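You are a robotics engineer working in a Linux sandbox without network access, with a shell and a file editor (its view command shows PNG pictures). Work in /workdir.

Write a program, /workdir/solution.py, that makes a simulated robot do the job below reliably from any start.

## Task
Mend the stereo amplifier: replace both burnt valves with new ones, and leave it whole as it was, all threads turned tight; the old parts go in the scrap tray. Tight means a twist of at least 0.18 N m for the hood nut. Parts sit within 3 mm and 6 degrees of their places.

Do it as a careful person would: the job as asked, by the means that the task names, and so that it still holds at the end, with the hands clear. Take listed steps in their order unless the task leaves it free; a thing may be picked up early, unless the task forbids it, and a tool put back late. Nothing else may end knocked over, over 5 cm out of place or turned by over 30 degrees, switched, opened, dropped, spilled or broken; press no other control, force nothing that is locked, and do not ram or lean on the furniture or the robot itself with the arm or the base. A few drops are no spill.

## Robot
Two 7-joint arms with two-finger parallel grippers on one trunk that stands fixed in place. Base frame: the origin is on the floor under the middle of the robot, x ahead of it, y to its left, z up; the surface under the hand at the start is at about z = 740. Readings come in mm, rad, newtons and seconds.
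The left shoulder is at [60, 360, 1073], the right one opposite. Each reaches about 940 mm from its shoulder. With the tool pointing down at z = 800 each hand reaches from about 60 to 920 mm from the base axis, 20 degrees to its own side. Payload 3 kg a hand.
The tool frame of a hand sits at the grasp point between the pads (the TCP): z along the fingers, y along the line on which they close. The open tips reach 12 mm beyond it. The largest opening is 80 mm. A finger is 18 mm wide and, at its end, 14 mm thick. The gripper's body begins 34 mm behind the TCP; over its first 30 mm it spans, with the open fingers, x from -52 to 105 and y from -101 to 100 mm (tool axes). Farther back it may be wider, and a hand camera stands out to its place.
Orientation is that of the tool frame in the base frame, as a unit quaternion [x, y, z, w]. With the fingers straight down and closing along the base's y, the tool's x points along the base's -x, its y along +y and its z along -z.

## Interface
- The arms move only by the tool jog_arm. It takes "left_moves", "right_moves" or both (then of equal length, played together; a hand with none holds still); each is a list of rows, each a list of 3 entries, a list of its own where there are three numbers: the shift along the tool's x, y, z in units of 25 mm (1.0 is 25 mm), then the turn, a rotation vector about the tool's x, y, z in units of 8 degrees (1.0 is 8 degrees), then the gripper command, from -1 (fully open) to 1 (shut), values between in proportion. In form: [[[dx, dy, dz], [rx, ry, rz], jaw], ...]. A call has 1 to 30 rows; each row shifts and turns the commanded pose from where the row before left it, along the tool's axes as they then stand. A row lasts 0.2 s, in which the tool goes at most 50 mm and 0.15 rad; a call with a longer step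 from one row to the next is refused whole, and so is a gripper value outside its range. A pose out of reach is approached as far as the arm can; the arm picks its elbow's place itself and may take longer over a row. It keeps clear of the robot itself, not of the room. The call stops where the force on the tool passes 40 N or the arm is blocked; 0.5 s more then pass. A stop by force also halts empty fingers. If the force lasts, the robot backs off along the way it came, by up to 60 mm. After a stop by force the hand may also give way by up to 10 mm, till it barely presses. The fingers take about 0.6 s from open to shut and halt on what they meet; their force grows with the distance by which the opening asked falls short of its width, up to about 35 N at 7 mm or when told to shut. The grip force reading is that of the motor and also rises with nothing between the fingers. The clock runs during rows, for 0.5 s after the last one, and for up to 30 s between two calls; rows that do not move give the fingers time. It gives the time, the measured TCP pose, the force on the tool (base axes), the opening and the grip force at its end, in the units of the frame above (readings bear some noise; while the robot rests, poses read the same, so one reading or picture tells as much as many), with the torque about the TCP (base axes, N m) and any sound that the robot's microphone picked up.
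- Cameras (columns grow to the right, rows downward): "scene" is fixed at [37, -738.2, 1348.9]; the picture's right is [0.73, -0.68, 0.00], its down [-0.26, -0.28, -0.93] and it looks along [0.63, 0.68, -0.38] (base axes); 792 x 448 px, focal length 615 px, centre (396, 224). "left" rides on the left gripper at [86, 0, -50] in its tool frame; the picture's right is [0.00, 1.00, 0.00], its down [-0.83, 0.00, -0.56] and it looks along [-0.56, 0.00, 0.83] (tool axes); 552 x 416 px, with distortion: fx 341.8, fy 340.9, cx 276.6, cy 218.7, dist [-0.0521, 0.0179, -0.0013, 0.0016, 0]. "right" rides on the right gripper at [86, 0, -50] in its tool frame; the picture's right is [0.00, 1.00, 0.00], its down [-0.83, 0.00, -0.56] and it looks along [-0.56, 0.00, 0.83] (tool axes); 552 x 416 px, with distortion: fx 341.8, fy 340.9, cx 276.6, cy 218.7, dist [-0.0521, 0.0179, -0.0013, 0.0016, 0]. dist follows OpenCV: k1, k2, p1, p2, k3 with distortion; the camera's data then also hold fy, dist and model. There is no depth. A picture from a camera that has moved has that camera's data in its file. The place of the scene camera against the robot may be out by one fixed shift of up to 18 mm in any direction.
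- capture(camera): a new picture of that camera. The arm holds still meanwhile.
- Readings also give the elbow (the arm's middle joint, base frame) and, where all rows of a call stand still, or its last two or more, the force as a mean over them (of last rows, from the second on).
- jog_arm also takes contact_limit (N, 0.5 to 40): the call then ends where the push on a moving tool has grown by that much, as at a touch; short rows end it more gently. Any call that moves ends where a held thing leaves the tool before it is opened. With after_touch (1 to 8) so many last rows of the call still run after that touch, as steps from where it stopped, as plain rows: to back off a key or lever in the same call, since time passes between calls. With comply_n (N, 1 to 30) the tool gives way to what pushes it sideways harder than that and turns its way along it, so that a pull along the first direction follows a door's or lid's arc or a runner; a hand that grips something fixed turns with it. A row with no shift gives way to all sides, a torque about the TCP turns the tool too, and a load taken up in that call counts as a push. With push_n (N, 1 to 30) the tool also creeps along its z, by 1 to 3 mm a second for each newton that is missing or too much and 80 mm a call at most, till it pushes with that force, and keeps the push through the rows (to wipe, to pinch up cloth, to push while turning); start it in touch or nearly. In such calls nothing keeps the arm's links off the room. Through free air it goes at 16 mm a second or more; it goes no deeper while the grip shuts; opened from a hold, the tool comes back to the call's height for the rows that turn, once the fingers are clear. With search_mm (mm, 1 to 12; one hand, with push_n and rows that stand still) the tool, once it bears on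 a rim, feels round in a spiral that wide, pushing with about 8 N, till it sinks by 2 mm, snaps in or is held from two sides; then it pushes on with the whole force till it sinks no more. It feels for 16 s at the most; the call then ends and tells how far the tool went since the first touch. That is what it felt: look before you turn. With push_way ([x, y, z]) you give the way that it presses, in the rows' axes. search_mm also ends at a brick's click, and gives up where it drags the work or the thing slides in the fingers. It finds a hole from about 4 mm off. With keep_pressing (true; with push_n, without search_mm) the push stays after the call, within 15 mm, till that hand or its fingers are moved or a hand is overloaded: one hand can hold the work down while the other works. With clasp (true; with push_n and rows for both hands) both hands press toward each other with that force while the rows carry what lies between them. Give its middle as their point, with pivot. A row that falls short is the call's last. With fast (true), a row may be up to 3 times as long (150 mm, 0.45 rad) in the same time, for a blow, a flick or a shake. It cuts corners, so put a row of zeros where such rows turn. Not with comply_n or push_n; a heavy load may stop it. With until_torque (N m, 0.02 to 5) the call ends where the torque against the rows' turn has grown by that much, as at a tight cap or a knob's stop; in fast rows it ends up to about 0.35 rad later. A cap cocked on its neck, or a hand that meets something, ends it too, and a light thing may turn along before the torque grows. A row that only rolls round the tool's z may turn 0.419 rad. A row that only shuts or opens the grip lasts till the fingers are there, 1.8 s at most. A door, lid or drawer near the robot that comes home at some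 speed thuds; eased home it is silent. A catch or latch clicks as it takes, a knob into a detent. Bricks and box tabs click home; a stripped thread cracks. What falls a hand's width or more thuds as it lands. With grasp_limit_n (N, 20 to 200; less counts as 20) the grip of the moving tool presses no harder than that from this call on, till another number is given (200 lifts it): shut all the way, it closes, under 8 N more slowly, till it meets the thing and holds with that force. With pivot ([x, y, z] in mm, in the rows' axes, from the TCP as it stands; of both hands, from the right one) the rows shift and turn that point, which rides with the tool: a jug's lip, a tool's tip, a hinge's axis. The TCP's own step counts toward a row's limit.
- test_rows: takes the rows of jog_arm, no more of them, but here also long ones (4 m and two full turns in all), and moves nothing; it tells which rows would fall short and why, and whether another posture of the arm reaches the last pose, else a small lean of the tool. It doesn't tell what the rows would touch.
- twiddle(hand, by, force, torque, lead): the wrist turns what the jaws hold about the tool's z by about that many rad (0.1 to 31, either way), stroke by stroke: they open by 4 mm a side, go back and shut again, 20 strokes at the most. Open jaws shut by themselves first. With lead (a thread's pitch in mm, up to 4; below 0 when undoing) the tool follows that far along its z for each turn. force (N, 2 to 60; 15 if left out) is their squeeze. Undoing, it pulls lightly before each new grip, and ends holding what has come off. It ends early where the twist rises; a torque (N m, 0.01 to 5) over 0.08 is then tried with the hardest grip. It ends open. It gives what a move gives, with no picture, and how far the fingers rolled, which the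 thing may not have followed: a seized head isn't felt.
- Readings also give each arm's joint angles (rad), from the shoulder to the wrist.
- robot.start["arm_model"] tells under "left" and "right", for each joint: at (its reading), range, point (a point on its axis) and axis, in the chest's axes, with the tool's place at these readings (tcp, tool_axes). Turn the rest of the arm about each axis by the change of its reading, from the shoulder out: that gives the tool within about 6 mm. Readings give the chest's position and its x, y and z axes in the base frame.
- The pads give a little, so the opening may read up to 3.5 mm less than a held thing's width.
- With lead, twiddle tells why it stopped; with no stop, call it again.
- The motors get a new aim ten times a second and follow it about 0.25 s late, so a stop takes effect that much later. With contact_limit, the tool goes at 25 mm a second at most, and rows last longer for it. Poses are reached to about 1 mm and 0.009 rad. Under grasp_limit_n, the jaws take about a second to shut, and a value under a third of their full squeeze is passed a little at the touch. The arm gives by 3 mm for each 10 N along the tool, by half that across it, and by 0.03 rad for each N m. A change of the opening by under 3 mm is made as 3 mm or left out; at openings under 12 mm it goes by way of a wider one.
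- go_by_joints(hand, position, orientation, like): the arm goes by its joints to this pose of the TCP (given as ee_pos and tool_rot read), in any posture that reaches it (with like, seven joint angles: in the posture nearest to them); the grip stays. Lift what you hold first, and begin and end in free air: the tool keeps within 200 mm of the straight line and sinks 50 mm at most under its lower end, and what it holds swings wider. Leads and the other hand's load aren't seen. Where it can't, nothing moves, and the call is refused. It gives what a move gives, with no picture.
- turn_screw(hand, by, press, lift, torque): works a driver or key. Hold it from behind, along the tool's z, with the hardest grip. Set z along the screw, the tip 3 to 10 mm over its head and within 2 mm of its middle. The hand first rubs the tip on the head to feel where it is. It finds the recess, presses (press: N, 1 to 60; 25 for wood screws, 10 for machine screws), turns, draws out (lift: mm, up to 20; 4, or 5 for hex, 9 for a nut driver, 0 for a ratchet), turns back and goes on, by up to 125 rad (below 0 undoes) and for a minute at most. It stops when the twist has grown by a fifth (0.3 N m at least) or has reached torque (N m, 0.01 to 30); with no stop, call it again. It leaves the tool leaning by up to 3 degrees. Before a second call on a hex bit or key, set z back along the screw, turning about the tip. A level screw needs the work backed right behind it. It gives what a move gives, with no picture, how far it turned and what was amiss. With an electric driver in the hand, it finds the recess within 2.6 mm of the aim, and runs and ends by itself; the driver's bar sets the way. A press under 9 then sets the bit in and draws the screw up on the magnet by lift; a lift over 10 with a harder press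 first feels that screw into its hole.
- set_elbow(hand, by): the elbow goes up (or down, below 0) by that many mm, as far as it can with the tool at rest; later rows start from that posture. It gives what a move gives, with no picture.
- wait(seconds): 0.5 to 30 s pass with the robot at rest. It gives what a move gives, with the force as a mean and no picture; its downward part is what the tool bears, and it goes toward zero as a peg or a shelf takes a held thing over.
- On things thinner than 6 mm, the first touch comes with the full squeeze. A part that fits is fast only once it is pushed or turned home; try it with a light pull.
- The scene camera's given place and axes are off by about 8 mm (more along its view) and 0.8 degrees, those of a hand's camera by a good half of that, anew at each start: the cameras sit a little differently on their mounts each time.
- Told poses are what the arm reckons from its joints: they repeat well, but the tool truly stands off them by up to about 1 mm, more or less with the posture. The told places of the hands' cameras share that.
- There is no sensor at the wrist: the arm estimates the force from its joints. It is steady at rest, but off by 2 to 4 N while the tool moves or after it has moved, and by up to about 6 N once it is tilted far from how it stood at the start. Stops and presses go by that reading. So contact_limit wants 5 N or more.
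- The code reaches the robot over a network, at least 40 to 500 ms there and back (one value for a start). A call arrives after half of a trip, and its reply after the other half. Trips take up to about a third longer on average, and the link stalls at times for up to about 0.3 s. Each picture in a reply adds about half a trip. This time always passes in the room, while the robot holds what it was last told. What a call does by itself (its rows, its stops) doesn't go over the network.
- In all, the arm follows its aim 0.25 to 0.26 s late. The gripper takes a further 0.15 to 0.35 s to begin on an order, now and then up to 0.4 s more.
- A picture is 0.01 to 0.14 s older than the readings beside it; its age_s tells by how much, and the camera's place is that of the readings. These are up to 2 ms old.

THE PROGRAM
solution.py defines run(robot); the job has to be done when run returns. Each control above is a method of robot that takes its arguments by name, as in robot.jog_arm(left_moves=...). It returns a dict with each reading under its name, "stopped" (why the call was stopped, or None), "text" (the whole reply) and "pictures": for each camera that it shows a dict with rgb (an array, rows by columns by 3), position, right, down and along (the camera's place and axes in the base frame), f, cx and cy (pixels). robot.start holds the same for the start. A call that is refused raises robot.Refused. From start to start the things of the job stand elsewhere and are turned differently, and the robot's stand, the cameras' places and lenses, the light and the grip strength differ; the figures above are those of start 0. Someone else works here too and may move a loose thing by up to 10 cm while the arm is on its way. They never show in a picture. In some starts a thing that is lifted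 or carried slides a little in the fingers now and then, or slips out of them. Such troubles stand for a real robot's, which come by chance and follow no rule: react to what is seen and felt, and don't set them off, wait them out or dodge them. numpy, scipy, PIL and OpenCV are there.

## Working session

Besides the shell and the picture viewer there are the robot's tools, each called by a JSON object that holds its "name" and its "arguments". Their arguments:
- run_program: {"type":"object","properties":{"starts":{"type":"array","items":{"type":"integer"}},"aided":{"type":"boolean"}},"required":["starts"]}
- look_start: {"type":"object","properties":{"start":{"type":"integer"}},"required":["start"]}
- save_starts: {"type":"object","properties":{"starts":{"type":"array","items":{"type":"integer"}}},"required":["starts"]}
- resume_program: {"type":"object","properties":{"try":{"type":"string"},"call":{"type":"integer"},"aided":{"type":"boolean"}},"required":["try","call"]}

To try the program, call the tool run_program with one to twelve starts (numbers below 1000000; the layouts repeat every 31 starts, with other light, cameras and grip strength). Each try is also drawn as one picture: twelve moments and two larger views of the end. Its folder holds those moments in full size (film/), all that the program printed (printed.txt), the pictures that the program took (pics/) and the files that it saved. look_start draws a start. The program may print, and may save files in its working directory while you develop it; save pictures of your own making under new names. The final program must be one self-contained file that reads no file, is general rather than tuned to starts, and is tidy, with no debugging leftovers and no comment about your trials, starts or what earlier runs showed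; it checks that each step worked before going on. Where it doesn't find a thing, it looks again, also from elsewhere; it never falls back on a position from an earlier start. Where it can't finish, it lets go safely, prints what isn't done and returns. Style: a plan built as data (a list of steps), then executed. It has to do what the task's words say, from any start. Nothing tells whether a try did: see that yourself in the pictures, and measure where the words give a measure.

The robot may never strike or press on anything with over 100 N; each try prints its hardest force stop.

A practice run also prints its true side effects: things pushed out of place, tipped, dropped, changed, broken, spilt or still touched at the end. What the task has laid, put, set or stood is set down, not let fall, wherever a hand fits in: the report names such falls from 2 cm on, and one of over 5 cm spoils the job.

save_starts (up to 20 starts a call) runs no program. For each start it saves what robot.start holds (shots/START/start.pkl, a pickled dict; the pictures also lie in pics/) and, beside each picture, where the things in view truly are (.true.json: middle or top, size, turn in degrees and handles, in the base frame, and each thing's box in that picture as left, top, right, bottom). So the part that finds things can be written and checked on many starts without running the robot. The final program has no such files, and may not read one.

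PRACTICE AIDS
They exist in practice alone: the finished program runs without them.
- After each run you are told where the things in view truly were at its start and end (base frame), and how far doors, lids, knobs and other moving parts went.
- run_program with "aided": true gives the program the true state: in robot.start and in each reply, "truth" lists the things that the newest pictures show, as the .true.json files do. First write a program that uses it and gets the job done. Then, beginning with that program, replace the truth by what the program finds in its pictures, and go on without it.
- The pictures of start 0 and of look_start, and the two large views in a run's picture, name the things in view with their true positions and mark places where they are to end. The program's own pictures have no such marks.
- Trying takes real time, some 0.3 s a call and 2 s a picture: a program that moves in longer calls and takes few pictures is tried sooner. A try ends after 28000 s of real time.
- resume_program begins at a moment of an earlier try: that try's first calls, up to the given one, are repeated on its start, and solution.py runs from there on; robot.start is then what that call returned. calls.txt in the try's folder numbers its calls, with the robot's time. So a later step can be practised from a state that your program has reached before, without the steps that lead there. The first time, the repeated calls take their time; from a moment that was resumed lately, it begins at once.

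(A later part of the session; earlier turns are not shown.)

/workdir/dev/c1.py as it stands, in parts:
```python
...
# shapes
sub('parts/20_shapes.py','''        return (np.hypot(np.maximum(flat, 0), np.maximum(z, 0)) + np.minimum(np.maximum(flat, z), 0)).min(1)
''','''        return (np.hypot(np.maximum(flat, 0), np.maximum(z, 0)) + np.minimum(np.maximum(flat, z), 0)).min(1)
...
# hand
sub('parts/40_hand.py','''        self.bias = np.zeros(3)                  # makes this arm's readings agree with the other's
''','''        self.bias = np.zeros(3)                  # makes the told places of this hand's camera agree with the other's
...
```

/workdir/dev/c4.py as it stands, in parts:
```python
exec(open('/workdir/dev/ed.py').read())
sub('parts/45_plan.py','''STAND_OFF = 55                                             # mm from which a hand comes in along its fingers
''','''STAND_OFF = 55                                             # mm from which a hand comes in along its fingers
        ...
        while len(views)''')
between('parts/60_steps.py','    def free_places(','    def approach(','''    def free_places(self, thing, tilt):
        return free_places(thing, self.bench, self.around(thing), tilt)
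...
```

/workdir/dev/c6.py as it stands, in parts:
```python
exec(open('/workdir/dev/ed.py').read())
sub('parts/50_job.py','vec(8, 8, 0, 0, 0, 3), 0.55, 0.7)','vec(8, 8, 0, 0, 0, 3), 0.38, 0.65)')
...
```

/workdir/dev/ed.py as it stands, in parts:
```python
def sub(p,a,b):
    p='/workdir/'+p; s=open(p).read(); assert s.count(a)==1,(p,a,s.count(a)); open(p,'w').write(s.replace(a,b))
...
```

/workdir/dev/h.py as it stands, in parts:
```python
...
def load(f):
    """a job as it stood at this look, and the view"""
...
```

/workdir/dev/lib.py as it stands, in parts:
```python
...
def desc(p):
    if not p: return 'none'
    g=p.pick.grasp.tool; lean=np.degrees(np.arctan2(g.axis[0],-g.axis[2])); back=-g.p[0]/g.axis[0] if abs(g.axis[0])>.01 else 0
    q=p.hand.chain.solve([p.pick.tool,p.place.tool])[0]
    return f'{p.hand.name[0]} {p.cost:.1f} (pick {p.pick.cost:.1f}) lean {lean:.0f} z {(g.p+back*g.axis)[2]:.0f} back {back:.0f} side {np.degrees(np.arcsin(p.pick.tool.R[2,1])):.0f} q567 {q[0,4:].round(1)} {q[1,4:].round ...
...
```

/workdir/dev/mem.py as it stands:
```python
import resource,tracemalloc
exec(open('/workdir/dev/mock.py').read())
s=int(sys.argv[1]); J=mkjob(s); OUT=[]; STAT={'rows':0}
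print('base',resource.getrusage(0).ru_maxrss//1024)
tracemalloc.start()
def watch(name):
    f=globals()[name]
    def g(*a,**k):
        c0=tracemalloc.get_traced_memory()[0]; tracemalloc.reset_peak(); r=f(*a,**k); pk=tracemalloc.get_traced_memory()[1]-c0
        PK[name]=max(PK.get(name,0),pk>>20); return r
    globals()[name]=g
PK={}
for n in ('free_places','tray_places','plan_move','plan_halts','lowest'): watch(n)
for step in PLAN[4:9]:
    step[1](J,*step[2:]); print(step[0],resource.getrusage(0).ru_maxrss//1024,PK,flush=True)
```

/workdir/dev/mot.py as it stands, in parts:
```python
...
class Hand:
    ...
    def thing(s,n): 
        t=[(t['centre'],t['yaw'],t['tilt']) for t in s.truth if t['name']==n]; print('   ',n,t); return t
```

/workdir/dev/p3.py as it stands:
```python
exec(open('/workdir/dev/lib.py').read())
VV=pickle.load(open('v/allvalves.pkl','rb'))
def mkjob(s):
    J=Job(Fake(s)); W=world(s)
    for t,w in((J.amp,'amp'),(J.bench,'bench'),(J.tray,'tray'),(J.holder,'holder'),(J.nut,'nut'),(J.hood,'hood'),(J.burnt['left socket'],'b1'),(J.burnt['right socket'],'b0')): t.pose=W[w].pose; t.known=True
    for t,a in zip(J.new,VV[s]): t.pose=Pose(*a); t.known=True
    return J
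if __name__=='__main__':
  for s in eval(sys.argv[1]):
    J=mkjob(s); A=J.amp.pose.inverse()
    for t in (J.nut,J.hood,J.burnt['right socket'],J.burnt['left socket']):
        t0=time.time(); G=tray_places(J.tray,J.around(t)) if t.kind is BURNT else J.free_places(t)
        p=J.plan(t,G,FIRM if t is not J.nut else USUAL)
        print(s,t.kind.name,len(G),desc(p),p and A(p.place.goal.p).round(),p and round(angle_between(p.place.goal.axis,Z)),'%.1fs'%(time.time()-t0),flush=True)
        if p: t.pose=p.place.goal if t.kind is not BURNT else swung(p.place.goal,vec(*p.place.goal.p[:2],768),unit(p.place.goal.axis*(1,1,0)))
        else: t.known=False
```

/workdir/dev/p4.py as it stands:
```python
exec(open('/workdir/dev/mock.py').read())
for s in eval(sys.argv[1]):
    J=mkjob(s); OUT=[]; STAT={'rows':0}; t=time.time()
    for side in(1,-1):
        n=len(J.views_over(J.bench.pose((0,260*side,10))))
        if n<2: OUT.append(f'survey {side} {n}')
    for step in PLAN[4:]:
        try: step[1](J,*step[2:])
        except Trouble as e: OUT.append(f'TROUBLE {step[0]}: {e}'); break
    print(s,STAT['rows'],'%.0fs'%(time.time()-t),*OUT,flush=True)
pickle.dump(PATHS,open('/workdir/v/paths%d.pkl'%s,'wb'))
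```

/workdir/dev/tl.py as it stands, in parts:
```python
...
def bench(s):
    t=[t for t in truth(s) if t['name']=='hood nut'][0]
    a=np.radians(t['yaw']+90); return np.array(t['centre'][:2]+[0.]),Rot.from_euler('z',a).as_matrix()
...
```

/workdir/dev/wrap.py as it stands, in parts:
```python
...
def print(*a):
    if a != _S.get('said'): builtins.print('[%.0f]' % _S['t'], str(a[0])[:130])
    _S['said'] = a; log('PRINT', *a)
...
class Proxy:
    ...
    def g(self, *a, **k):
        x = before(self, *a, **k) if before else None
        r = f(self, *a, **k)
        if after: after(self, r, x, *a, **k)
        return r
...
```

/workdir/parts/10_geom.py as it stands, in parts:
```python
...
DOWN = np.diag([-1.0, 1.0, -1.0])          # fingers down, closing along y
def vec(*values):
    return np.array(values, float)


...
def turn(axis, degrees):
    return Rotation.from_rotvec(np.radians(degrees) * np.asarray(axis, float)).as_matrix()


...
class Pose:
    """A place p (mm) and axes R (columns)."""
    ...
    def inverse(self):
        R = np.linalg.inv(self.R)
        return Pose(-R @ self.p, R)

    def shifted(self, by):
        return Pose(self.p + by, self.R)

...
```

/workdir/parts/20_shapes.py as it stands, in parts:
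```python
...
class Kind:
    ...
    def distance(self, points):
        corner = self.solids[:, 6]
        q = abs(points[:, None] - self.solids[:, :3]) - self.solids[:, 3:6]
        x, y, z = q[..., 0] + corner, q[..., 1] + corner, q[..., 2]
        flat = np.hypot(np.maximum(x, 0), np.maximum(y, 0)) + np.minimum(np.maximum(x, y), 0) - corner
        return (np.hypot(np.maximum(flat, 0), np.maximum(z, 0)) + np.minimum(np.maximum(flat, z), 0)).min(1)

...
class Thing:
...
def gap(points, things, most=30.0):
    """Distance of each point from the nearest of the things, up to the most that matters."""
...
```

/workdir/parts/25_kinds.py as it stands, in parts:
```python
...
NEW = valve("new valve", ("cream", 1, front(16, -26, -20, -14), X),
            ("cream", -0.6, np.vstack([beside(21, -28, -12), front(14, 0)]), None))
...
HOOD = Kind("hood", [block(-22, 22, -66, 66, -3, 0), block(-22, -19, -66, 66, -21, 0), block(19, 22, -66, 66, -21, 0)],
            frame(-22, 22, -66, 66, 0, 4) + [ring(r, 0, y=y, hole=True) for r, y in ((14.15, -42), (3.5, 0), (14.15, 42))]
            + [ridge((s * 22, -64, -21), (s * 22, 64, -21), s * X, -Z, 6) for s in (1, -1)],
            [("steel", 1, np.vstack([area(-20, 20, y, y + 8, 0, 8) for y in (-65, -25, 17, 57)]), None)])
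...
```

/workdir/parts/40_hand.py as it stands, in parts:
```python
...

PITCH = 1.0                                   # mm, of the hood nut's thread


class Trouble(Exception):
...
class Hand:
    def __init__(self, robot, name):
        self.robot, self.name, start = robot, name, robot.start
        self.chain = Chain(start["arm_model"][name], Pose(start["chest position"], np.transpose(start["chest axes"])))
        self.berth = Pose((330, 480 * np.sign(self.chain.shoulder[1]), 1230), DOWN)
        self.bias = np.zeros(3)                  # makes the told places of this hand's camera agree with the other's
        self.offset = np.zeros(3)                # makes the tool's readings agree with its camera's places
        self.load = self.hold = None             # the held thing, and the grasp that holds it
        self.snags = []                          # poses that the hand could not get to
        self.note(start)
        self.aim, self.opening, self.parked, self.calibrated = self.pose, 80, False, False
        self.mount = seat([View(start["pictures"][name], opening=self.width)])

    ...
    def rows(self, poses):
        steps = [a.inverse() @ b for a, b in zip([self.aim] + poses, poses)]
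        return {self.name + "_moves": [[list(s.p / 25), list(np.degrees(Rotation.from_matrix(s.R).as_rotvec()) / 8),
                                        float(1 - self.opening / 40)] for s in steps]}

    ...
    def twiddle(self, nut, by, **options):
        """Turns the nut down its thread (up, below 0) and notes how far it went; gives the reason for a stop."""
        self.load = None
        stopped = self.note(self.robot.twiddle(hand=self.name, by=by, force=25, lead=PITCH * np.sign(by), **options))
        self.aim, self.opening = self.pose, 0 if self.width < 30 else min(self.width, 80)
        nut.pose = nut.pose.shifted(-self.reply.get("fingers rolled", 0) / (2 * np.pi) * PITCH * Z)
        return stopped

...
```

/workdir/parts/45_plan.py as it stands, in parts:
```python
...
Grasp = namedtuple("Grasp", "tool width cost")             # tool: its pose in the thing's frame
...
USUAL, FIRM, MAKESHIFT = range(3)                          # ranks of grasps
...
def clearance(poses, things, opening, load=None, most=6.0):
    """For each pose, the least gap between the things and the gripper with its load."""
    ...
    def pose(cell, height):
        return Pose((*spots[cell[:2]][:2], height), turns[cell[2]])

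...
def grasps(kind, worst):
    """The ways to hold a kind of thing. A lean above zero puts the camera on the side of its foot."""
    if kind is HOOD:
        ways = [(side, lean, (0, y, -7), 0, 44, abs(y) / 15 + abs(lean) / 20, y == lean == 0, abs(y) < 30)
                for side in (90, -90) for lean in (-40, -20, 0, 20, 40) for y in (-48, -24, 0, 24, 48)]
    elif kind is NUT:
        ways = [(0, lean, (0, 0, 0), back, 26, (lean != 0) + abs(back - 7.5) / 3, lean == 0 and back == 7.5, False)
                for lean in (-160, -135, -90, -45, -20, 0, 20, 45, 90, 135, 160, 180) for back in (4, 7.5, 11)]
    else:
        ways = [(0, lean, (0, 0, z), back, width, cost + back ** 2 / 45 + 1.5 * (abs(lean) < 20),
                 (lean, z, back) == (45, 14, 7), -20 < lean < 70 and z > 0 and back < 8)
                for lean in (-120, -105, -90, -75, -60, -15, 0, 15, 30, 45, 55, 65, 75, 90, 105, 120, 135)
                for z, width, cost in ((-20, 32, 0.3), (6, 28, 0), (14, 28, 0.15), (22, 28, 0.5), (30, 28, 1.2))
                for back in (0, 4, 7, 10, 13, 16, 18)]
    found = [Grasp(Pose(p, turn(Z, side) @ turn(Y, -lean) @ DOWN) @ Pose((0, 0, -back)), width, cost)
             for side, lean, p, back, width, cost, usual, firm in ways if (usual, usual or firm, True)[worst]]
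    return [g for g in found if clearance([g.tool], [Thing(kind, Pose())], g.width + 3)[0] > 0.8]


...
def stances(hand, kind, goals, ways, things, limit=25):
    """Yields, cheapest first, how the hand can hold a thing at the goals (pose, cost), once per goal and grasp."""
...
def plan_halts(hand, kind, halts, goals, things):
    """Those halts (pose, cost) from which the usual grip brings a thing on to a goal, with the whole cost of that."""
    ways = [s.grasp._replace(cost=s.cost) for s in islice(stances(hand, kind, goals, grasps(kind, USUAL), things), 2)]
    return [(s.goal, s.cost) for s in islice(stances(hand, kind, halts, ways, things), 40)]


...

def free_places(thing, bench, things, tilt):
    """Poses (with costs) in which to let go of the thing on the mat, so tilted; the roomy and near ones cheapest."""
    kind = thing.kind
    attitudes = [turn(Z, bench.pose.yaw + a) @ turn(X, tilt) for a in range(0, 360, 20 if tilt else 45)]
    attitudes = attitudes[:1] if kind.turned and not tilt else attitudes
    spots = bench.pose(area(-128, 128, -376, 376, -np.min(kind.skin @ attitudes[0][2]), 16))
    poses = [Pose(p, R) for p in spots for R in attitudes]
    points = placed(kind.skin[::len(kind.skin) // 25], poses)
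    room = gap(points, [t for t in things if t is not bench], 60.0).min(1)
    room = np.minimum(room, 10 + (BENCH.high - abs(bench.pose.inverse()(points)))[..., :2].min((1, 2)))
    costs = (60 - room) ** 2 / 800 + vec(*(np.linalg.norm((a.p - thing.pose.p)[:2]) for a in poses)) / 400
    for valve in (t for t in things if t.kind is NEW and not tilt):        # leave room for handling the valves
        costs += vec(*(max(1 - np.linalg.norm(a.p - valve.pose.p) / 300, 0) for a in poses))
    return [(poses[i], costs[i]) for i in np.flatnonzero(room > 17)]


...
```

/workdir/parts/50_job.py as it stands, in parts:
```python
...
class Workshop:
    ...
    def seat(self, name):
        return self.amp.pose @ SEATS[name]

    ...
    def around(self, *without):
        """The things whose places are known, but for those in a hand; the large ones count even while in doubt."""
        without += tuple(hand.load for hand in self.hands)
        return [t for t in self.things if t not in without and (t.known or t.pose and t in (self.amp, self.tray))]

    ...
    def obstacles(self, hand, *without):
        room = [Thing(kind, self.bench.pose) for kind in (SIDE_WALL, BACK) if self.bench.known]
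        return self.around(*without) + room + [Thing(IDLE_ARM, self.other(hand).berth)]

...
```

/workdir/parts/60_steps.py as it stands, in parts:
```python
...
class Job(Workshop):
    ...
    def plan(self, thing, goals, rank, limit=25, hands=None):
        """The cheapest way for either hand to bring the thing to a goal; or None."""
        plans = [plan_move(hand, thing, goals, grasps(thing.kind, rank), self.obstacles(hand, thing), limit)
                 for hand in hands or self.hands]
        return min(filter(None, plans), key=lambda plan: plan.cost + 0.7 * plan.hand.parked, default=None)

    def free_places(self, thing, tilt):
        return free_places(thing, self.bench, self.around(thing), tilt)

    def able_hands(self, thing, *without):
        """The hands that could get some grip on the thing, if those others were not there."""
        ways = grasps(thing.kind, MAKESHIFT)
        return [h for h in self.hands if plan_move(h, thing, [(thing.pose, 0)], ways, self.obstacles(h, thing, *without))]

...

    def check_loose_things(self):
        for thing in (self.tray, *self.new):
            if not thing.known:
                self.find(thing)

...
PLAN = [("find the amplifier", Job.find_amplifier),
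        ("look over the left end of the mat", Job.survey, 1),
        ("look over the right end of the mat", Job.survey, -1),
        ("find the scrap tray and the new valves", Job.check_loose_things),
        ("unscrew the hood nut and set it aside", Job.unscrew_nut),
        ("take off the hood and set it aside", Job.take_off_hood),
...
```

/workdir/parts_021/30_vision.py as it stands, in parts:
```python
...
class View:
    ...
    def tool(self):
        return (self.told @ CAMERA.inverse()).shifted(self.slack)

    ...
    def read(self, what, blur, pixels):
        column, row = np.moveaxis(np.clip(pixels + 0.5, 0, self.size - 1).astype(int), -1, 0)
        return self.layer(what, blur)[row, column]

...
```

```bash
cd /workdir && cat > dev/p8.py <<'EOF'
__name__='x'
exec(open('/workdir/dev/p3.py').read())
def mk(zs,backs):
    found=[Grasp(Pose((0,0,z),turn(Y,-lean)@DOWN)@Pose((0,0,-back)),w,c+back**2/45+1.5*(abs(lean)<20)) for lean in (-120,-105,-90,-75,-60,-15,0,15,30,45,55,65,75,90,105,120,135) for z,w,c in zs for back in backs]
    return [g for g in found if clearance([g.tool],[Thing(NEW,Pose())],g.width+3)[0]>.8]
ZS=((-20,32,.3),(6,28,0),(14,28,.15),(22,28,.5),(30,28,1.2))
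SETS=dict(b10=mk(ZS,(0,4,7,10)),b13=mk(ZS,(13,)),b18=mk(ZS,(16,18)),sp=mk(((-41,8,2),),(0,4,7,9)))
print({k:len(v) for k,v in SETS.items()})
rng=np.random.default_rng(int(sys.argv[1])); rows=[]; mode=sys.argv[2]
for s in range(31):
    J=mkjob(s); J.hood.known=J.nut.known=False
    for i in (0,1):
        t=J.new[i]; P=t.pose
        for k in range(1 if mode=='start' else 3):
            for _ in range(100 if mode!='start' else 0):
                a=rng.uniform(0,360); t.pose=P.shifted(turn(Z,a)@X*rng.uniform(30,100))
                pts=t.pose(t.kind.skin)
                if gap(pts,J.around(t,J.bench)).min()>5 and (abs(J.bench.pose.inverse()(t.pose.p))[:2]<(190,430)).all(): break
            r={}
            for n,ways in SETS.items():
                r[n]=min([st.cost for h in J.hands for st in islice(stances(h,NEW,[(t.pose,0)],ways,J.obstacles(h,t)),1)],default=99)
                if n=='b10' and r[n]<5: break
            rows.append(r)
            if r['b10']>=5: print(s,i,J.amp.pose.inverse()(t.pose.p)[:2].round(),'dir %.0f'%(np.degrees(np.arctan2(*(J.amp.pose.R.T@t.pose.axis)[1::-1]))),'gap %.0f'%gap(t.pose(t.kind.skin),J.around(t,J.bench),99.).min(),{k:round(float(v),1) for k,v in r.items()},flush=True)
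        t.pose=P
print(len(rows))
EOF
export OMP_NUM_THREADS=1; (python dev/p8.py 0 start > /tmp/m1.txt 2>&1 & python dev/p8.py 1 moved > /tmp/m2.txt 2>&1; wait); cat /tmp/m1.txt /tmp/m2.txt
```

```text
{'b10': 293, 'b13': 77, 'b18': 154, 'sp': 20}
2 1 [ 20. 187.] dir 0 gap 8 {'b10': 99.0, 'b13': 7.1, 'b18': 6.6, 'sp': 2.4}
3 1 [ 38. 190.] dir 6 gap 6 {'b10': 6.7, 'b13': 6.2, 'b18': 7.5, 'sp': 3.4}
4 1 [ 47. 192.] dir 0 gap 3 {'b10': 99.0, 'b13': 6.3, 'b18': 7.9, 'sp': 99.0}
20 1 [ 54. 203.] dir 60 gap 3 {'b10': 99.0, 'b13': 6.6, 'b18': 6.5, 'sp': 7.4}
62
{'b10': 293, 'b13': 77, 'b18': 154, 'sp': 20}
0 1 [171. 182.] dir -144 gap 28 {'b10': 5.5, 'b13': 6.6, 'b18': 7.8, 'sp': 99.0}
6 1 [ 81. 165.] dir 174 gap 16 {'b10': 99.0, 'b13': 6.7, 'b18': 7.8, 'sp': 99.0}
12 1 [ 68. 174.] dir -162 gap 19 {'b10': 99.0, 'b13': 99.0, 'b18': 9.0, 'sp': 5.6}
17 1 [159. 139.] dir 162 gap 8 {'b10': 99.0, 'b13': 99.0, 'b18': 99.0, 'sp': 99.0}
18 1 [ 68. 163.] dir -9 gap 14 {'b10': 99.0, 'b13': 7.9, 'b18': 8.1, 'sp': 3.0}
25 1 [117. 153.] dir 180 gap 10 {'b10': 99.0, 'b13': 99.0, 'b18': 99.0, 'sp': 99.0}
25 1 [131. 163.] dir 180 gap 20 {'b10': 99.0, 'b13': 99.0, 'b18': 99.0, 'sp': 99.0}
29 1 [ 49. 157.] dir 180 gap 11 {'b10': 99.0, 'b13': 99.0, 'b18': 12.3, 'sp': 99.0}
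29 1 [ 19. 156.] dir 180 gap 11 {'b10': 99.0, 'b13': 99.0, 'b18': 99.0, 'sp': 99.0}
186
```

```bash
cd /workdir && cat > dev/p9.py <<'EOF'
__name__='x'
exec(open('/workdir/dev/p3.py').read())
def G(side,lean,p,back,w,c): return Grasp(Pose(p,turn(Z,side)@turn(Y,-lean)@DOWN)@Pose((0,0,-back)),w,c)
SETS=dict(now=grasps(HOOD,MAKESHIFT),high=[G(s,l,(0,y,-7),b,44,abs(y)/15+abs(l)/20+b/5) for s in(90,-90) for l in(-20,0,20) for y in(-48,-24,0,24,48) for b in (6,11)],
   hole=[G(s,0,(0,0,-7),b,62,2+b/5) for s in(0,180) for b in(0,6,11)])
rng=np.random.default_rng(int(sys.argv[1])); rows=[]
for s in eval(sys.argv[2]):
    J=mkjob(s); J.nut.known=False; t=J.hood
    P=J.plan(t,J.free_places(t,0),FIRM).place.goal
    for k in range(12):
        for _ in range(100):
            a=rng.uniform(0,360); t.pose=P.shifted(turn(Z,a)@X*rng.uniform(40,100))
            if gap(t.pose(t.kind.skin),J.around(t,J.bench,*J.new)).min()>5 and (abs(J.bench.pose.inverse()(t.pose.p))[:2]<(190,430)).all(): break
        r={}
        for n,ways in SETS.items():
            r[n]=min([st.cost for h in J.hands for st in islice(stances(h,HOOD,[(t.pose,0)],ways,J.obstacles(h,t,*J.new)),1)],default=99)
            if n=='now' and r[n]<6: break
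        rows.append(r)
        if r['now']>=6: print(s,J.amp.pose.inverse()(t.pose.p)[:2].round(),'yaw %.0f'%(t.pose.yaw-J.amp.pose.yaw),'gap %.0f'%gap(t.pose(t.kind.skin),J.around(t,J.bench,*J.new),99.).min(),{k:round(float(v),1) for k,v in r.items()},flush=True)
print(len(rows))
EOF
export OMP_NUM_THREADS=1; (python dev/p9.py 0 'range(0,16)' > /tmp/m1.txt 2>&1 & python dev/p9.py 1 'range(16,31)' > /tmp/m2.txt 2>&1; wait); cat /tmp/m1.txt /tmp/m2.txt
```

```text
1 [ 231. -265.] yaw 0 gap 99 {'now': 99.0, 'high': 99.0, 'hole': 99.0}
1 [ 122. -266.] yaw 0 gap 15 {'now': 99.0, 'high': 99.0, 'hole': 3.8}
1 [ 125. -274.] yaw 0 gap 18 {'now': 99.0, 'high': 99.0, 'hole': 3.9}
1 [ 206. -270.] yaw 0 gap 98 {'now': 99.0, 'high': 99.0, 'hole': 99.0}
1 [ 238. -200.] yaw 0 gap 96 {'now': 99.0, 'high': 99.0, 'hole': 99.0}
1 [ 205. -148.] yaw 0 gap 63 {'now': 99.0, 'high': 99.0, 'hole': 99.0}
3 [ 112. -278.] yaw 0 gap 5 {'now': 99.0, 'high': 99.0, 'hole': 3.2}
5 [ 130. -247.] yaw 0 gap 23 {'now': 99.0, 'high': 4.4, 'hole': 2.9}
6 [ 228. -297.] yaw 0 gap 99 {'now': 99.0, 'high': 99.0, 'hole': 99.0}
6 [ 237. -199.] yaw 0 gap 95 {'now': 99.0, 'high': 99.0, 'hole': 99.0}
6 [ 204. -156.] yaw 0 gap 62 {'now': 99.0, 'high': 99.0, 'hole': 99.0}
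6 [ 215. -151.] yaw 0 gap 73 {'now': 99.0, 'high': 99.0, 'hole': 99.0}
6 [ 205. -310.] yaw 0 gap 98 {'now': 99.0, 'high': 99.0, 'hole': 99.0}
6 [ 207. -271.] yaw 0 gap 99 {'now': 99.0, 'high': 99.0, 'hole': 99.0}
7 [ 130. -252.] yaw 0 gap 23 {'now': 99.0, 'high': 4.9, 'hole': 3.4}
7 [ 228. -177.] yaw 0 gap 86 {'now': 99.0, 'high': 99.0, 'hole': 99.0}
7 [ 218. -329.] yaw 0 gap 99 {'now': 99.0, 'high': 99.0, 'hole': 99.0}
7 [ 211. -294.] yaw 0 gap 99 {'now': 99.0, 'high': 99.0, 'hole': 99.0}
7 [ 234. -275.] yaw 0 gap 99 {'now': 99.0, 'high': 99.0, 'hole': 99.0}
7 [ 229. -302.] yaw 0 gap 99 {'now': 99.0, 'high': 99.0, 'hole': 99.0}
7 [ 134. -260.] yaw 0 gap 27 {'now': 99.0, 'high': 2.2, 'hole': 3.4}
8 [196. 371.] yaw 0 gap 99 {'now': 99.0, 'high': 99.0, 'hole': 99.0}
8 [187. 259.] yaw 0 gap 77 {'now': 99.0, 'high': 99.0, 'hole': 99.0}
8 [207. 325.] yaw 0 gap 99 {'now': 99.0, 'high': 99.0, 'hole': 99.0}
8 [188. 303.] yaw 0 gap 99 {'now': 99.0, 'high': 99.0, 'hole': 99.0}
8 [157. 360.] yaw 0 gap 96 {'now': 99.0, 'high': 99.0, 'hole': 99.0}
8 [160. 389.] yaw 0 gap 99 {'now': 99.0, 'high': 99.0, 'hole': 99.0}
8 [163. 277.] yaw 0 gap 84 {'now': 99.0, 'high': 99.0, 'hole': 99.0}
9 [163. 328.] yaw 0 gap 99 {'now': 99.0, 'high': 99.0, 'hole': 99.0}
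9 [176. 238.] yaw 0 gap 54 {'now': 99.0, 'high': 99.0, 'hole': 99.0}
9 [175. 336.] yaw 0 gap 99 {'now': 99.0, 'high': 99.0, 'hole': 99.0}
9 [210. 262.] yaw 0 gap 95 {'now': 99.0, 'high': 99.0, 'hole': 99.0}
9 [171. 233.] yaw 0 gap 47 {'now': 99.0, 'high': 99.0, 'hole': 99.0}
9 [165. 300.] yaw 0 gap 99 {'now': 99.0, 'high': 99.0, 'hole': 99.0}
11 [ 211. -312.] yaw 0 gap 99 {'now': 99.0, 'high': 99.0, 'hole': 99.0}
11 [ 219. -313.] yaw 0 gap 99 {'now': 99.0, 'high': 99.0, 'hole': 99.0}
11 [ 204. -148.] yaw 0 gap 62 {'now': 99.0, 'high': 99.0, 'hole': 99.0}
11 [ 208. -217.] yaw 0 gap 70 {'now': 99.0, 'high': 99.0, 'hole': 99.0}
11 [ 210. -173.] yaw 0 gap 68 {'now': 99.0, 'high': 99.0, 'hole': 99.0}
11 [ 133. -285.] yaw 0 gap 26 {'now': 99.0, 'high': 2.2, 'hole': 3.5}
12 [ 219. -207.] yaw 0 gap 78 {'now': 99.0, 'high': 99.0, 'hole': 99.0}
12 [ 238. -270.] yaw 0 gap 99 {'now': 99.0, 'high': 99.0, 'hole': 99.0}
12 [ 132. -312.] yaw 0 gap 25 {'now': 6.7, 'high': 2.8, 'hole': 3.2}
12 [ 217. -281.] yaw 0 gap 99 {'now': 99.0, 'high': 99.0, 'hole': 99.0}
13 [ 126. -256.] yaw 0 gap 19 {'now': 99.0, 'high': 99.0, 'hole': 3.4}
13 [ 115. -251.] yaw 0 gap 8 {'now': 99.0, 'high': 99.0, 'hole': 3.3}
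13 [ 123. -301.] yaw 0 gap 16 {'now': 99.0, 'high': 99.0, 'hole': 3.8}
13 [ 116. -263.] yaw 0 gap 9 {'now': 99.0, 'high': 99.0, 'hole': 3.5}
14 [ 121. -293.] yaw 0 gap 14 {'now': 99.0, 'high': 99.0, 'hole': 2.9}
14 [ 127. -280.] yaw 0 gap 20 {'now': 99.0, 'high': 99.0, 'hole': 2.9}
14 [ 244. -235.] yaw 0 gap 99 {'now': 6.1, 'high': 4.4, 'hole': 99.0}
14 [ 119. -283.] yaw 0 gap 12 {'now': 99.0, 'high': 99.0, 'hole': 2.9}
14 [ 130. -279.] yaw 0 gap 23 {'now': 99.0, 'high': 4.4, 'hole': 2.9}
15 [ 202. -289.] yaw 0 gap 95 {'now': 99.0, 'high': 2.4, 'hole': 4.4}
15 [ 205. -198.] yaw 0 gap 63 {'now': 99.0, 'high': 99.0, 'hole': 99.0}
15 [ 205. -158.] yaw 0 gap 63 {'now': 99.0, 'high': 99.0, 'hole': 99.0}
15 [ 215. -283.] yaw 0 gap 99 {'now': 99.0, 'high': 99.0, 'hole': 99.0}
15 [ 211. -283.] yaw 0 gap 99 {'now': 99.0, 'high': 99.0, 'hole': 99.0}
192
16 [ 135. -253.] yaw 0 gap 28 {'now': 99.0, 'high': 2.3, 'hole': 3.1}
16 [ 120. -255.] yaw 0 gap 13 {'now': 99.0, 'high': 99.0, 'hole': 3.1}
16 [ 128. -245.] yaw 0 gap 21 {'now': 99.0, 'high': 99.0, 'hole': 3.1}
17 [197. 386.] yaw 45 gap 99 {'now': 99.0, 'high': 99.0, 'hole': 99.0}
17 [167. 424.] yaw 45 gap 99 {'now': 99.0, 'high': 99.0, 'hole': 99.0}
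18 [ 135. -245.] yaw 0 gap 28 {'now': 99.0, 'high': 2.6, 'hole': 3.7}
19 [ 125. -254.] yaw 0 gap 18 {'now': 99.0, 'high': 99.0, 'hole': 3.4}
21 [ 244. -233.] yaw 0 gap 99 {'now': 99.0, 'high': 99.0, 'hole': 99.0}
21 [ 231. -250.] yaw 0 gap 99 {'now': 99.0, 'high': 99.0, 'hole': 99.0}
21 [ 199. -149.] yaw 0 gap 57 {'now': 99.0, 'high': 6.6, 'hole': 99.0}
21 [ 233. -234.] yaw 0 gap 98 {'now': 99.0, 'high': 99.0, 'hole': 99.0}
21 [ 231. -240.] yaw 0 gap 99 {'now': 99.0, 'high': 99.0, 'hole': 99.0}
21 [ 220. -302.] yaw 0 gap 99 {'now': 99.0, 'high': 99.0, 'hole': 99.0}
21 [ 241. -229.] yaw 0 gap 99 {'now': 99.0, 'high': 99.0, 'hole': 99.0}
21 [ 212. -202.] yaw 0 gap 70 {'now': 99.0, 'high': 99.0, 'hole': 99.0}
21 [ 116. -264.] yaw 0 gap 9 {'now': 99.0, 'high': 99.0, 'hole': 3.5}
22 [ 229. -336.] yaw 0 gap 99 {'now': 99.0, 'high': 99.0, 'hole': 99.0}
22 [ 129. -306.] yaw 0 gap 22 {'now': 99.0, 'high': 99.0, 'hole': 3.4}
22 [ 225. -261.] yaw 0 gap 99 {'now': 99.0, 'high': 99.0, 'hole': 99.0}
22 [ 228. -190.] yaw 0 gap 86 {'now': 99.0, 'high': 99.0, 'hole': 99.0}
22 [ 215. -214.] yaw 0 gap 75 {'now': 99.0, 'high': 99.0, 'hole': 99.0}
22 [ 226. -207.] yaw 0 gap 85 {'now': 99.0, 'high': 99.0, 'hole': 99.0}
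22 [ 223. -258.] yaw 0 gap 99 {'now': 99.0, 'high': 99.0, 'hole': 99.0}
22 [ 201. -205.] yaw 0 gap 59 {'now': 99.0, 'high': 99.0, 'hole': 99.0}
23 [ 213. -288.] yaw 0 gap 99 {'now': 99.0, 'high': 99.0, 'hole': 99.0}
23 [ 220. -230.] yaw 0 gap 86 {'now': 99.0, 'high': 99.0, 'hole': 99.0}
23 [ 238. -230.] yaw 0 gap 99 {'now': 99.0, 'high': 99.0, 'hole': 99.0}
23 [ 210. -219.] yaw 0 gap 72 {'now': 99.0, 'high': 99.0, 'hole': 99.0}
23 [ 220. -266.] yaw 0 gap 99 {'now': 99.0, 'high': 99.0, 'hole': 99.0}
24 [ 225. -314.] yaw 0 gap 99 {'now': 99.0, 'high': 99.0, 'hole': 99.0}
24 [ 186. -321.] yaw 0 gap 79 {'now': 99.0, 'high': 99.0, 'hole': 99.0}
24 [ 212. -402.] yaw 0 gap 99 {'now': 99.0, 'high': 99.0, 'hole': 99.0}
24 [ 178. -337.] yaw 0 gap 71 {'now': 99.0, 'high': 99.0, 'hole': 99.0}
24 [ 230. -350.] yaw 0 gap 99 {'now': 99.0, 'high': 99.0, 'hole': 99.0}
24 [ 164. -333.] yaw 0 gap 57 {'now': 99.0, 'high': 99.0, 'hole': 99.0}
24 [ 233. -329.] yaw 0 gap 99 {'now': 99.0, 'high': 99.0, 'hole': 99.0}
24 [ 189. -348.] yaw 0 gap 82 {'now': 99.0, 'high': 99.0, 'hole': 99.0}
24 [ 131. -296.] yaw 0 gap 24 {'now': 99.0, 'high': 4.1, 'hole': 3.5}
24 [ 209. -382.] yaw 0 gap 99 {'now': 99.0, 'high': 99.0, 'hole': 99.0}
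24 [ 166. -405.] yaw 0 gap 59 {'now': 99.0, 'high': 99.0, 'hole': 99.0}
26 [ 97. 420.] yaw 45 gap 97 {'now': 8.6, 'high': 99.0, 'hole': 99.0}
26 [111. 429.] yaw 45 gap 99 {'now': 99.0, 'high': 99.0, 'hole': 99.0}
26 [114. 424.] yaw 45 gap 99 {'now': 99.0, 'high': 99.0, 'hole': 99.0}
28 [ 127. -250.] yaw 0 gap 20 {'now': 99.0, 'high': 8.6, 'hole': 3.4}
28 [ 129. -298.] yaw 0 gap 22 {'now': 99.0, 'high': 99.0, 'hole': 3.7}
29 [ 132. -261.] yaw 0 gap 25 {'now': 99.0, 'high': 2.6, 'hole': 2.9}
30 [ 215. -301.] yaw 0 gap 99 {'now': 99.0, 'high': 99.0, 'hole': 99.0}
30 [ 181. -266.] yaw 0 gap 74 {'now': 99.0, 'high': 99.0, 'hole': 99.0}
30 [ 194. -281.] yaw 0 gap 87 {'now': 99.0, 'high': 99.0, 'hole': 99.0}
30 [ 192. -234.] yaw 0 gap 63 {'now': 99.0, 'high': 99.0, 'hole': 99.0}
30 [ 162. -169.] yaw 0 gap 20 {'now': 99.0, 'high': 99.0, 'hole': 99.0}
30 [ 160. -334.] yaw 0 gap 53 {'now': 99.0, 'high': 99.0, 'hole': 99.0}
30 [ 177. -274.] yaw 0 gap 70 {'now': 99.0, 'high': 99.0, 'hole': 99.0}
30 [ 164. -318.] yaw 0 gap 57 {'now': 99.0, 'high': 99.0, 'hole': 99.0}
30 [ 185. -166.] yaw 0 gap 43 {'now': 99.0, 'high': 99.0, 'hole': 99.0}
30 [ 194. -210.] yaw 0 gap 54 {'now': 99.0, 'high': 99.0, 'hole': 99.0}
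30 [ 131. -298.] yaw 0 gap 24 {'now': 99.0, 'high': 3.8, 'hole': 3.9}
180
```

```bash
cd /workdir && for r in runs/*/log.txt; do grep -H -B1 "approach -> False" $r | grep "NOT SEEN\|moved [0-9][0-9]\." | sed 's/runs.//; s/.log.txt//; s/  */ /g' | cut -c1-170; done; ls runs | wc -l; python - <<'EOF'
import pickle,numpy as np
s=pickle.load(open('/workdir/shots/5/start.pkl','rb'))
print(np.round(s['arm_model']['right']['range'],2).tolist())
EOF
```

```text
016_start23- 93.3 NOT SEEN nut [655. 1.3 881.6] tilt 0.0 dir 117 ERR [ 1. -0.7 0.6] (true tilt 0 yaw -90.0) moved 0.0 mm 0.0 deg
016_start23- 98.5 NOT SEEN nut [655. 1.3 881.6] tilt 0.0 dir 117 ERR [ 1. -0.7 0.6] (true tilt 0 yaw -90.0) moved 0.0 mm 0.0 deg
016_start23- 103.7 NOT SEEN nut [655. 1.3 881.6] tilt 0.0 dir 117 ERR [ 1. -0.7 0.6] (true tilt 0 yaw -90.0) moved 0.0 mm 0.0 deg
016_start23- 108.8 NOT SEEN nut [655. 1.3 881.6] tilt 0.0 dir 117 ERR [ 1. -0.7 0.6] (true tilt 0 yaw -90.0) moved 0.0 mm 0.0 deg
016_start23- 114.1 NOT SEEN nut [655. 1.3 881.6] tilt 0.0 dir 117 ERR [ 1. -0.7 0.6] (true tilt 0 yaw -90.0) moved 0.0 mm 0.0 deg
016_start23- 119.2 NOT SEEN nut [655. 1.3 881.6] tilt 0.0 dir 117 ERR [ 1. -0.7 0.6] (true tilt 0 yaw -90.0) moved 0.0 mm 0.0 deg
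016_start23- 124.3 NOT SEEN nut [655. 1.3 881.6] tilt 0.0 dir 117 ERR [ 1. -0.7 0.6] (true tilt 0 yaw -90.0) moved 0.0 mm 0.0 deg
016_start23- 129.4 NOT SEEN nut [655. 1.3 881.6] tilt 0.0 dir 117 ERR [ 1. -0.7 0.6] (true tilt 0 yaw -90.0) moved 0.0 mm 0.0 deg
016_start23- 134.6 NOT SEEN nut [655. 1.3 881.6] tilt 0.0 dir 117 ERR [ 1. -0.7 0.6] (true tilt 0 yaw -90.0) moved 0.0 mm 0.0 deg
016_start23- 139.8 NOT SEEN nut [655. 1.3 881.6] tilt 0.0 dir 117 ERR [ 1. -0.7 0.6] (true tilt 0 yaw -90.0) moved 0.0 mm 0.0 deg
016_start23- 144.9 NOT SEEN nut [655. 1.3 881.6] tilt 0.0 dir 117 ERR [ 1. -0.7 0.6] (true tilt 0 yaw -90.0) moved 0.0 mm 0.0 deg
016_start23- 150.1 NOT SEEN nut [655. 1.3 881.6] tilt 0.0 dir 117 ERR [ 1. -0.7 0.6] (true tilt 0 yaw -90.0) moved 0.0 mm 0.0 deg
016_start23- 155.4 NOT SEEN nut [655. 1.3 881.6] tilt 0.0 dir 117 ERR [ 1. -0.7 0.6] (true tilt 0 yaw -90.0) moved 0.0 mm 0.0 deg
016_start23- 160.6 NOT SEEN nut [655. 1.3 881.6] tilt 0.0 dir 117 ERR [ 1. -0.7 0.6] (true tilt 0 yaw -90.0) moved 0.0 mm 0.0 deg
016_start23- 165.7 NOT SEEN nut [655. 1.3 881.6] tilt 0.0 dir 117 ERR [ 1. -0.7 0.6] (true tilt 0 yaw -90.0) moved 0.0 mm 0.0 deg
018_start5- 495.5 NOT SEEN burnt valve [ 586.6 -125.7 815.4] tilt 78.6 dir 45 ERR [-31.4 100.3 47.4] (true tilt 92 yaw -93.0) moved 0.0 mm 0.0 deg
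018_start5- 515.9 NOT SEEN burnt valve [ 634.1 -218.3 786.5] tilt 25.9 dir 165 ERR [16.1 7.7 18.5] (true tilt 92 yaw -93.0) moved 0.0 mm 0.0 deg
018_start5- 535.3 NOT SEEN burnt valve [ 769. -327.5 774.9] tilt 43.3 dir 127 ERR [139. -62.5 6.9] (true tilt 92 yaw -69.0) moved 0.0 mm 0.0 deg
018_start5- 569.0 NOT SEEN burnt valve [ 646.1 -261.2 783.8] tilt 27.4 dir -39 ERR [16.1 3.8 15.8] (true tilt 92 yaw -69.0) moved 0.0 mm 0.0 deg
018_start5- 610.5 seen burnt valve [ 637.6 -220.7 768.8] tilt 86.7 dir 14 ERR [19.6 5.3 0.8] (true tilt 92 yaw -93.0) moved 20.8 mm 11.5 deg
018_start5- 643.1 seen burnt valve [ 626.7 -227.2 763.1] tilt 92.0 dir 5 ERR [ 8.7 -1.2 -4.9] (true tilt 92 yaw -93.0) moved 14.0 mm 9.9 deg
019_start14- 763.7 NOT SEEN nut [ 763.6 -138.4 756.3] tilt 0.0 dir -107 ERR [ 56.6 -32.4 0.3] (true tilt 0 yaw -112.0) moved 0.0 mm 0.0 deg
021_start15- 763.9 NOT SEEN new valve [614.3 231.2 766.3] tilt 98.7 dir 179 ERR [ 0.3 -1.8 -0.7] (true tilt 99 yaw -126.0) moved 0.0 mm 0.0 deg
021_start24- 487.6 NOT SEEN burnt valve [792.7 40.6 850.3] tilt 23.7 dir -79 ERR [ 88.7 -53.4 16.3] (true tilt 0 yaw -90.0) moved 0.0 mm 0.0 deg
021_start24- 674.6 NOT SEEN burnt valve [791.4 54.9 849. ] tilt 25.4 dir -89 ERR [ 87.4 -39.1 15. ] (true tilt 0 yaw -90.0) moved 0.0 mm 0.0 deg
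021_start24- 878.5 NOT SEEN burnt valve [798.5 48.3 868.3] tilt 68.1 dir -99 ERR [ 94.5 -45.7 34.3] (true tilt 0 yaw -90.0) moved 0.0 mm 0.0 deg
021_start24-1066.0 NOT SEEN burnt valve [ 839.6 -267.1 770.9] tilt 53.3 dir 151 ERR [ 135.6 -361.1 -63.1] (true tilt 0 yaw -90.0) moved 0.0 mm 0.0 deg
021_start24-1217.1 NOT SEEN burnt valve [791.1 55. 855.3] tilt 68.3 dir -100 ERR [ 87.1 -39. 21.3] (true tilt 0 yaw -90.0) moved 0.0 mm 0.0 deg
021_start24-1568.5 NOT SEEN burnt valve [791.3 42.4 860.3] tilt 67.7 dir -98 ERR [ 87.3 -51.6 26.3] (true tilt 0 yaw -90.0) moved 0.0 mm 0.0 deg
021_start24-1740.0 NOT SEEN burnt valve [791.3 56.1 854.5] tilt 68.6 dir -111 ERR [ 87.3 -37.9 20.5] (true tilt 0 yaw -90.0) moved 0.0 mm 0.0 deg
021_start24-1861.2 NOT SEEN burnt valve [791.9 58.8 853.7] tilt 68.5 dir -99 ERR [ 87.9 -35.2 19.7] (true tilt 0 yaw -90.0) moved 0.0 mm 0.0 deg
021_start24-2038.8 NOT SEEN burnt valve [790. 53.9 855.5] tilt 68.3 dir -81 ERR [ 86. -40.1 21.5] (true tilt 0 yaw -90.0) moved 0.0 mm 0.0 deg
021_start24-2175.3 NOT SEEN burnt valve [791. 49.2 848.6] tilt 27.7 dir -90 ERR [ 87. -44.8 14.6] (true tilt 0 yaw -90.0) moved 0.0 mm 0.0 deg
021_start24-2373.3 NOT SEEN burnt valve [785.3 56.3 852.7] tilt 68.4 dir -106 ERR [ 81.3 -37.7 18.7] (true tilt 0 yaw -90.0) moved 0.0 mm 0.0 deg
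021_start24-2559.5 NOT SEEN burnt valve [791. 55.1 853.6] tilt 67.6 dir -105 ERR [ 87. -38.9 19.6] (true tilt 0 yaw -90.0) moved 0.0 mm 0.0 deg
021_start28- 591.3 NOT SEEN burnt valve [442. 233.4 739.9] tilt 46.9 dir 6 ERR [-189. 578.4 -28.1] (true tilt 92 yaw 88.0) moved 0.0 mm 0.0 deg
026_start107- 869.7 NOT SEEN hood [ 782.1 -268.4 758.8] tilt 0.2 yaw 0.1 ERR [ 47.1 -63.4 0.8] (true tilt 0 yaw -90.0) moved 0.0 mm 0.0 deg
026_start96- 768.1 seen new valve [644.5 171.6 763.8] tilt 92.0 dir 7 ERR [-0.5 -1.4 0.8] (true tilt 92 yaw -82.0) moved 11.7 mm 0.3 deg
026_start98- 785.8 NOT SEEN hood [ 778.4 -269.3 758.2] tilt 0.1 yaw 0.4 ERR [ 49.4 -35.3 0.2] (true tilt 0 yaw -88.0) moved 0.0 mm 0.0 deg
62
[[-2.86, 2.86], [-1.73, 1.73], [-2.86, 2.86], [0.1, 3.04], [-2.86, 2.86], [-0.58, 3.12], [-3.65, 2.08]]
```

```bash
cd /workdir && cat > /tmp/e.py <<'EOF'
exec(open('/workdir/dev/ed.py').read())
sub('parts/20_shapes.py','''        corner = self.solids[:, 6]
''','''        if len(points) > 4000:
            return np.concatenate([self.distance(part) for part in np.array_split(points, len(points) // 2000)])
        corner = self.solids[:, 6]
''')
sub('parts/40_hand.py','''# mm, of the hood nut's thread
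''','''# mm, of the hood nut's thread
WIDEST = 71                                   # mm of opening: so the fingers still fit into the hood's two holes
''')
sub('parts/40_hand.py','float(1 - self.opening / 40)','float(1 - min(self.opening, WIDEST) / 40)')
sub('parts/40_hand.py','0 if self.width < 30 else min(self.width, 80)','0 if self.width < 30 else self.width')
sub('parts/40_hand.py','self.pose, 80, False, False','self.pose, WIDEST, False, False')
sub('parts/45_plan.py','cost + back ** 2 / 45 + 1.5 * (abs(lean) < 20),','cost + back ** 2 / 45 + 4 * (back > 13) + 1.5 * (abs(lean) < 20),')
sub('parts/45_plan.py','''    return [g for g in found if clearance([g.tool], [Thing(kind, Pose())], g.width + 3)[0] > 0.8]
''','''    found = [g for g in found if clearance([g.tool], [Thing(kind, Pose())], g.width + 3)[0] > 0.8]
    if kind is HOOD and worst == MAKESHIFT:                # with a finger in each of its holes
        found += [Grasp(Pose(z * Z, turn(Z, side) @ DOWN), 62, 3 + z / 5) for side in (0, 180) for z in (-6, 0, 4)]
    return found
''')
sub('parts/45_plan.py','def free_places(thing, bench, things, tilt):','def free_places(thing, bench, things, shoulders, tilt):')
sub('parts/45_plan.py','''    costs = (60 - room) ** 2 / 800 + vec(*(np.linalg.norm((a.p - thing.pose.p)[:2]) for a in poses)) / 400
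    for valve in (t for t in things if t.kind is NEW and not tilt):        # leave room for handling the valves
        costs += vec(*(max(1 - np.linalg.norm(a.p - valve.pose.p) / 300, 0) for a in poses))
''','''
    def away(point):
        return np.repeat(np.linalg.norm((spots - point)[:, :2], axis=1), len(attitudes))

    stretch = np.min([away(shoulder) for shoulder in shoulders], 0)
    costs = (60 - room) ** 2 / 800 + away(thing.pose.p) / 400 + np.maximum(stretch - 690, 0) / 35
    for valve in (t for t in things if t.kind is NEW and not tilt):        # leave room for handling the valves
        costs += np.maximum(1 - away(valve.pose.p) / 300, 0)
''')
sub('parts/60_steps.py','free_places(thing, self.bench, self.around(thing), tilt)','free_places(thing, self.bench, self.around(thing), [h.chain.shoulder for h in self.hands], tilt)')
sub('parts/60_steps.py','''    def check_loose_things(self):
''','''    def check_loose_things(self):
        self.first_views = ()
''')
EOF
python /tmp/e.py; export OMP_NUM_THREADS=1; python dev/mem.py 7 & python dev/p4.py '[1,8,9,30]' | sed 's/ t[0-9.]* z\[[0-9]*\] max [0-9]* mean [0-9]*//g' | cut -c1-600; wait; ls runs/026_start98/*.pkl | grep state; grep STEP runs/026_start98/log.txt | tail -3
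```

```text
base 132
unscrew the hood nut and set it aside 132 {'plan_move': 8, 'free_places': 3, 'lowest': 27}
take off the hood and set it aside 154 {'plan_move': 21, 'free_places': 18, 'lowest': 43}
put the right burnt valve in the scrap tray 154 {'plan_move': 39, 'free_places': 18, 'lowest': 43, 'tray_places': 5}
put the left burnt valve in the scrap tray 154 {'plan_move': 39, 'free_places': 18, 'lowest': 43, 'tray_places': 5}
plug a new valve into the right socket 162 {'plan_move': 39, 'free_places': 43, 'lowest': 44, 'tray_places': 5, 'plan_halts': 24}
1 927 77s nut:r0/0.1 >[-65, 192]1.9 hoo:r0/1.3 >[-65, 304]4.8 bur:r45/0.6 >[24, -256]2.2 bur:r30/2.4 >[21, -316]4.7 new:r45/3.6 new:l75/0.5 >[95, 368]3.2 t0.2 new:l45/1.2 hoo:l0/1.0 nut:l0/0.1
8 1003 71s nut:r0/0.1 >[-65, -176]1.8 hoo:l0/1.3 >[-65, 368]5.7 bur:r45/0.5 >[21, -316]2.7 bur:r30/1.0 >[15, -244]4.1 new:l30/0.5 new:l-90/4.1 >[-65, 224]7.4 new:l45/1.4 hoo:l0/0.9 nut:l0/0.7
9 1115 97s nut:r0/0.1 >[-65, -176]1.8 hoo:l0/1.3 >[-65, 368]4.7 bur:r45/0.5 >[21, -316]2.7 bur:r30/1.0 >[15, -244]4.1 new:l-90/0.4 >[47, 368]0.8 t0.1 new:l-90/0.4 >[47, 368]1.3 t0.1 new:l-90/0.7 >[47, 368]1.0 t0.1 new:l-90/0.4 >[47, 368]1.3 t0.1 new:l-90/0.7 >[47, 368]1.0 t0.1 new:l-90/0.4 >[47, 368]1.3 t0.1 new:l-90/0.7 >[47, 368]1.0 t0.2 new:l-90/0.4 >[47, 368]1.3 t0.1 TROUBLE plug a new valve into the right socket: no grip on the new valve was found
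30 1035 84s nut:r0/0.1 >[-65, 192]1.5 hoo:r0/1.3 >[-65, 304]4.7 bur:r45/0.5 >[21, -316]2.7 bur:r30/1.8 >[15, -232]4.6 new:l-90/0.4 >[127, 368]6.7 t0.2 new:l45/0.9 new:l90/0.3 >[111, 368]5.2 new:l45/1.2 hoo:r0/0.9 nut:r0/0.1
runs/026_start98/state046.pkl
runs/026_start98/state087.pkl
runs/026_start98/state109.pkl
runs/026_start98/state137.pkl
runs/026_start98/state169.pkl
runs/026_start98/state217.pkl
runs/026_start98/state262.pkl
 683.5 STEP plug a new valve into the left socket #217
 771.4 STEP put the hood back on #262
 847.6 STEP let go and take the hands clear #309
```

```bash
cd /workdir && cat > dev/p10.py <<'EOF'
exec(open('/workdir/dev/mock.py').read())
s=int(sys.argv[1]); J=mkjob(s); OUT=[]; STAT={'rows':0}
for step in PLAN[4:8]: step[1](J,*step[2:])
A=J.amp.pose.inverse(); print('amp',J.amp.pose.p,J.amp.pose.yaw,[h.chain.shoulder for h in J.hands])
for t in J.things: print(t.kind.name,A(t.pose.p).round(),(A.R@t.pose.axis).round(1))
for sock in ('right socket','left socket'):
  goals=[(J.seat(sock),0)]
  for h in J.hands:
    for r in (USUAL,FIRM):
        st=list(islice(stances(h,NEW,goals,grasps(NEW,r),J.obstacles(h)),3)); print(sock,h.name,r,[(round(x.cost,1),x.grasp.tool.p.round().tolist()) for x in st])
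goals=[(J.seat('right socket'),0)]
for t in J.new:
    pl=J.free_places(t,92); print(len(pl),[h.name for h in J.able_hands(t)])
    for h in J.hands:
        near=[(a,c) for a,c in pl if np.linalg.norm((a.p-J.hands[0].chain.shoulder)[:2])<790]
        H=plan_halts(h,NEW,near,goals,J.obstacles(h,t)); print(' ',h.name,len(near),len(H),[(A(a.p)[:2].round().tolist(),round(c,1)) for a,c in H[:40:8]], desc(J.plan(t,H,MAKESHIFT,hands=J.hands[:1])))
EOF
OMP_NUM_THREADS=1 python dev/p10.py 9
```

```text
amp [704.   2. 748.] 0.0 [array([  60.1,  360. , 1072.9]), array([  60.1, -360. , 1072.9])]
amplifier [0. 0. 0.] [0. 0. 1.]
bench [55.  0.  0.] [0. 0. 1.]
tray [  25. -280.    0.] [0. 0. 1.]
holder [ 15. 260.   0.] [0. 0. 1.]
nut [-65. 368.   8.] [0. 0. 1.]
hood [111. 256.  21.] [0. 0. 1.]
burnt valve [  15. -244.   20.] [ 1. -0.  0.]
burnt valve [  21. -316.   20.] [ 1. -0.  0.]
new valve [ 34. 358.  16.] [ 0.8  0.6 -0. ]
new valve [-13. 165.  16.] [-0.9  0.5 -0. ]
right socket left 0 []
right socket left 1 [(np.float64(1.0), [-2.0, 0.0, 9.0]), (np.float64(1.1), [0.0, 0.0, 14.0]), (np.float64(1.1), [-2.0, 0.0, 17.0])]
right socket right 0 [(np.float64(1.6), [-5.0, 0.0, 19.0])]
right socket right 1 [(np.float64(0.3), [0.0, 0.0, 14.0]), (np.float64(0.5), [-2.0, 0.0, 9.0]), (np.float64(0.5), [0.0, 0.0, 14.0])]
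left socket left 0 [(np.float64(1.8), [-5.0, 0.0, 19.0])]
left socket left 1 [(np.float64(0.3), [0.0, 0.0, 14.0]), (np.float64(0.6), [-2.0, 0.0, 9.0]), (np.float64(0.7), [0.0, 0.0, 22.0])]
left socket right 0 []
left socket right 1 [(np.float64(1.0), [-2.0, 0.0, 9.0]), (np.float64(1.1), [0.0, 0.0, 14.0]), (np.float64(1.1), [-2.0, 0.0, 17.0])]
1473 ['left']
  left 227 0 [] none
  right 227 5 [([-65.0, 288.0], np.float64(6.6))] l 7.1 (pick 0.4) lean 90 z 6 back 4 side 0 q567 [0.  0.7 0.6] [-0.1  0.4 -2.1]
1453 ['left', 'right']
  left 207 0 [] none
  right 207 28 [([-65.0, 176.0], np.float64(3.7)), ([-49.0, 176.0], np.float64(4.3)), ([-65.0, 288.0], np.float64(5.6)), ([-65.0, 304.0], np.float64(6.7))] l 4.7 (pick 0.9) lean -90 z 22 back 4 side -0 q567 [-0.   0.5 -0.2] [-0.1  0.4  0.2]
```

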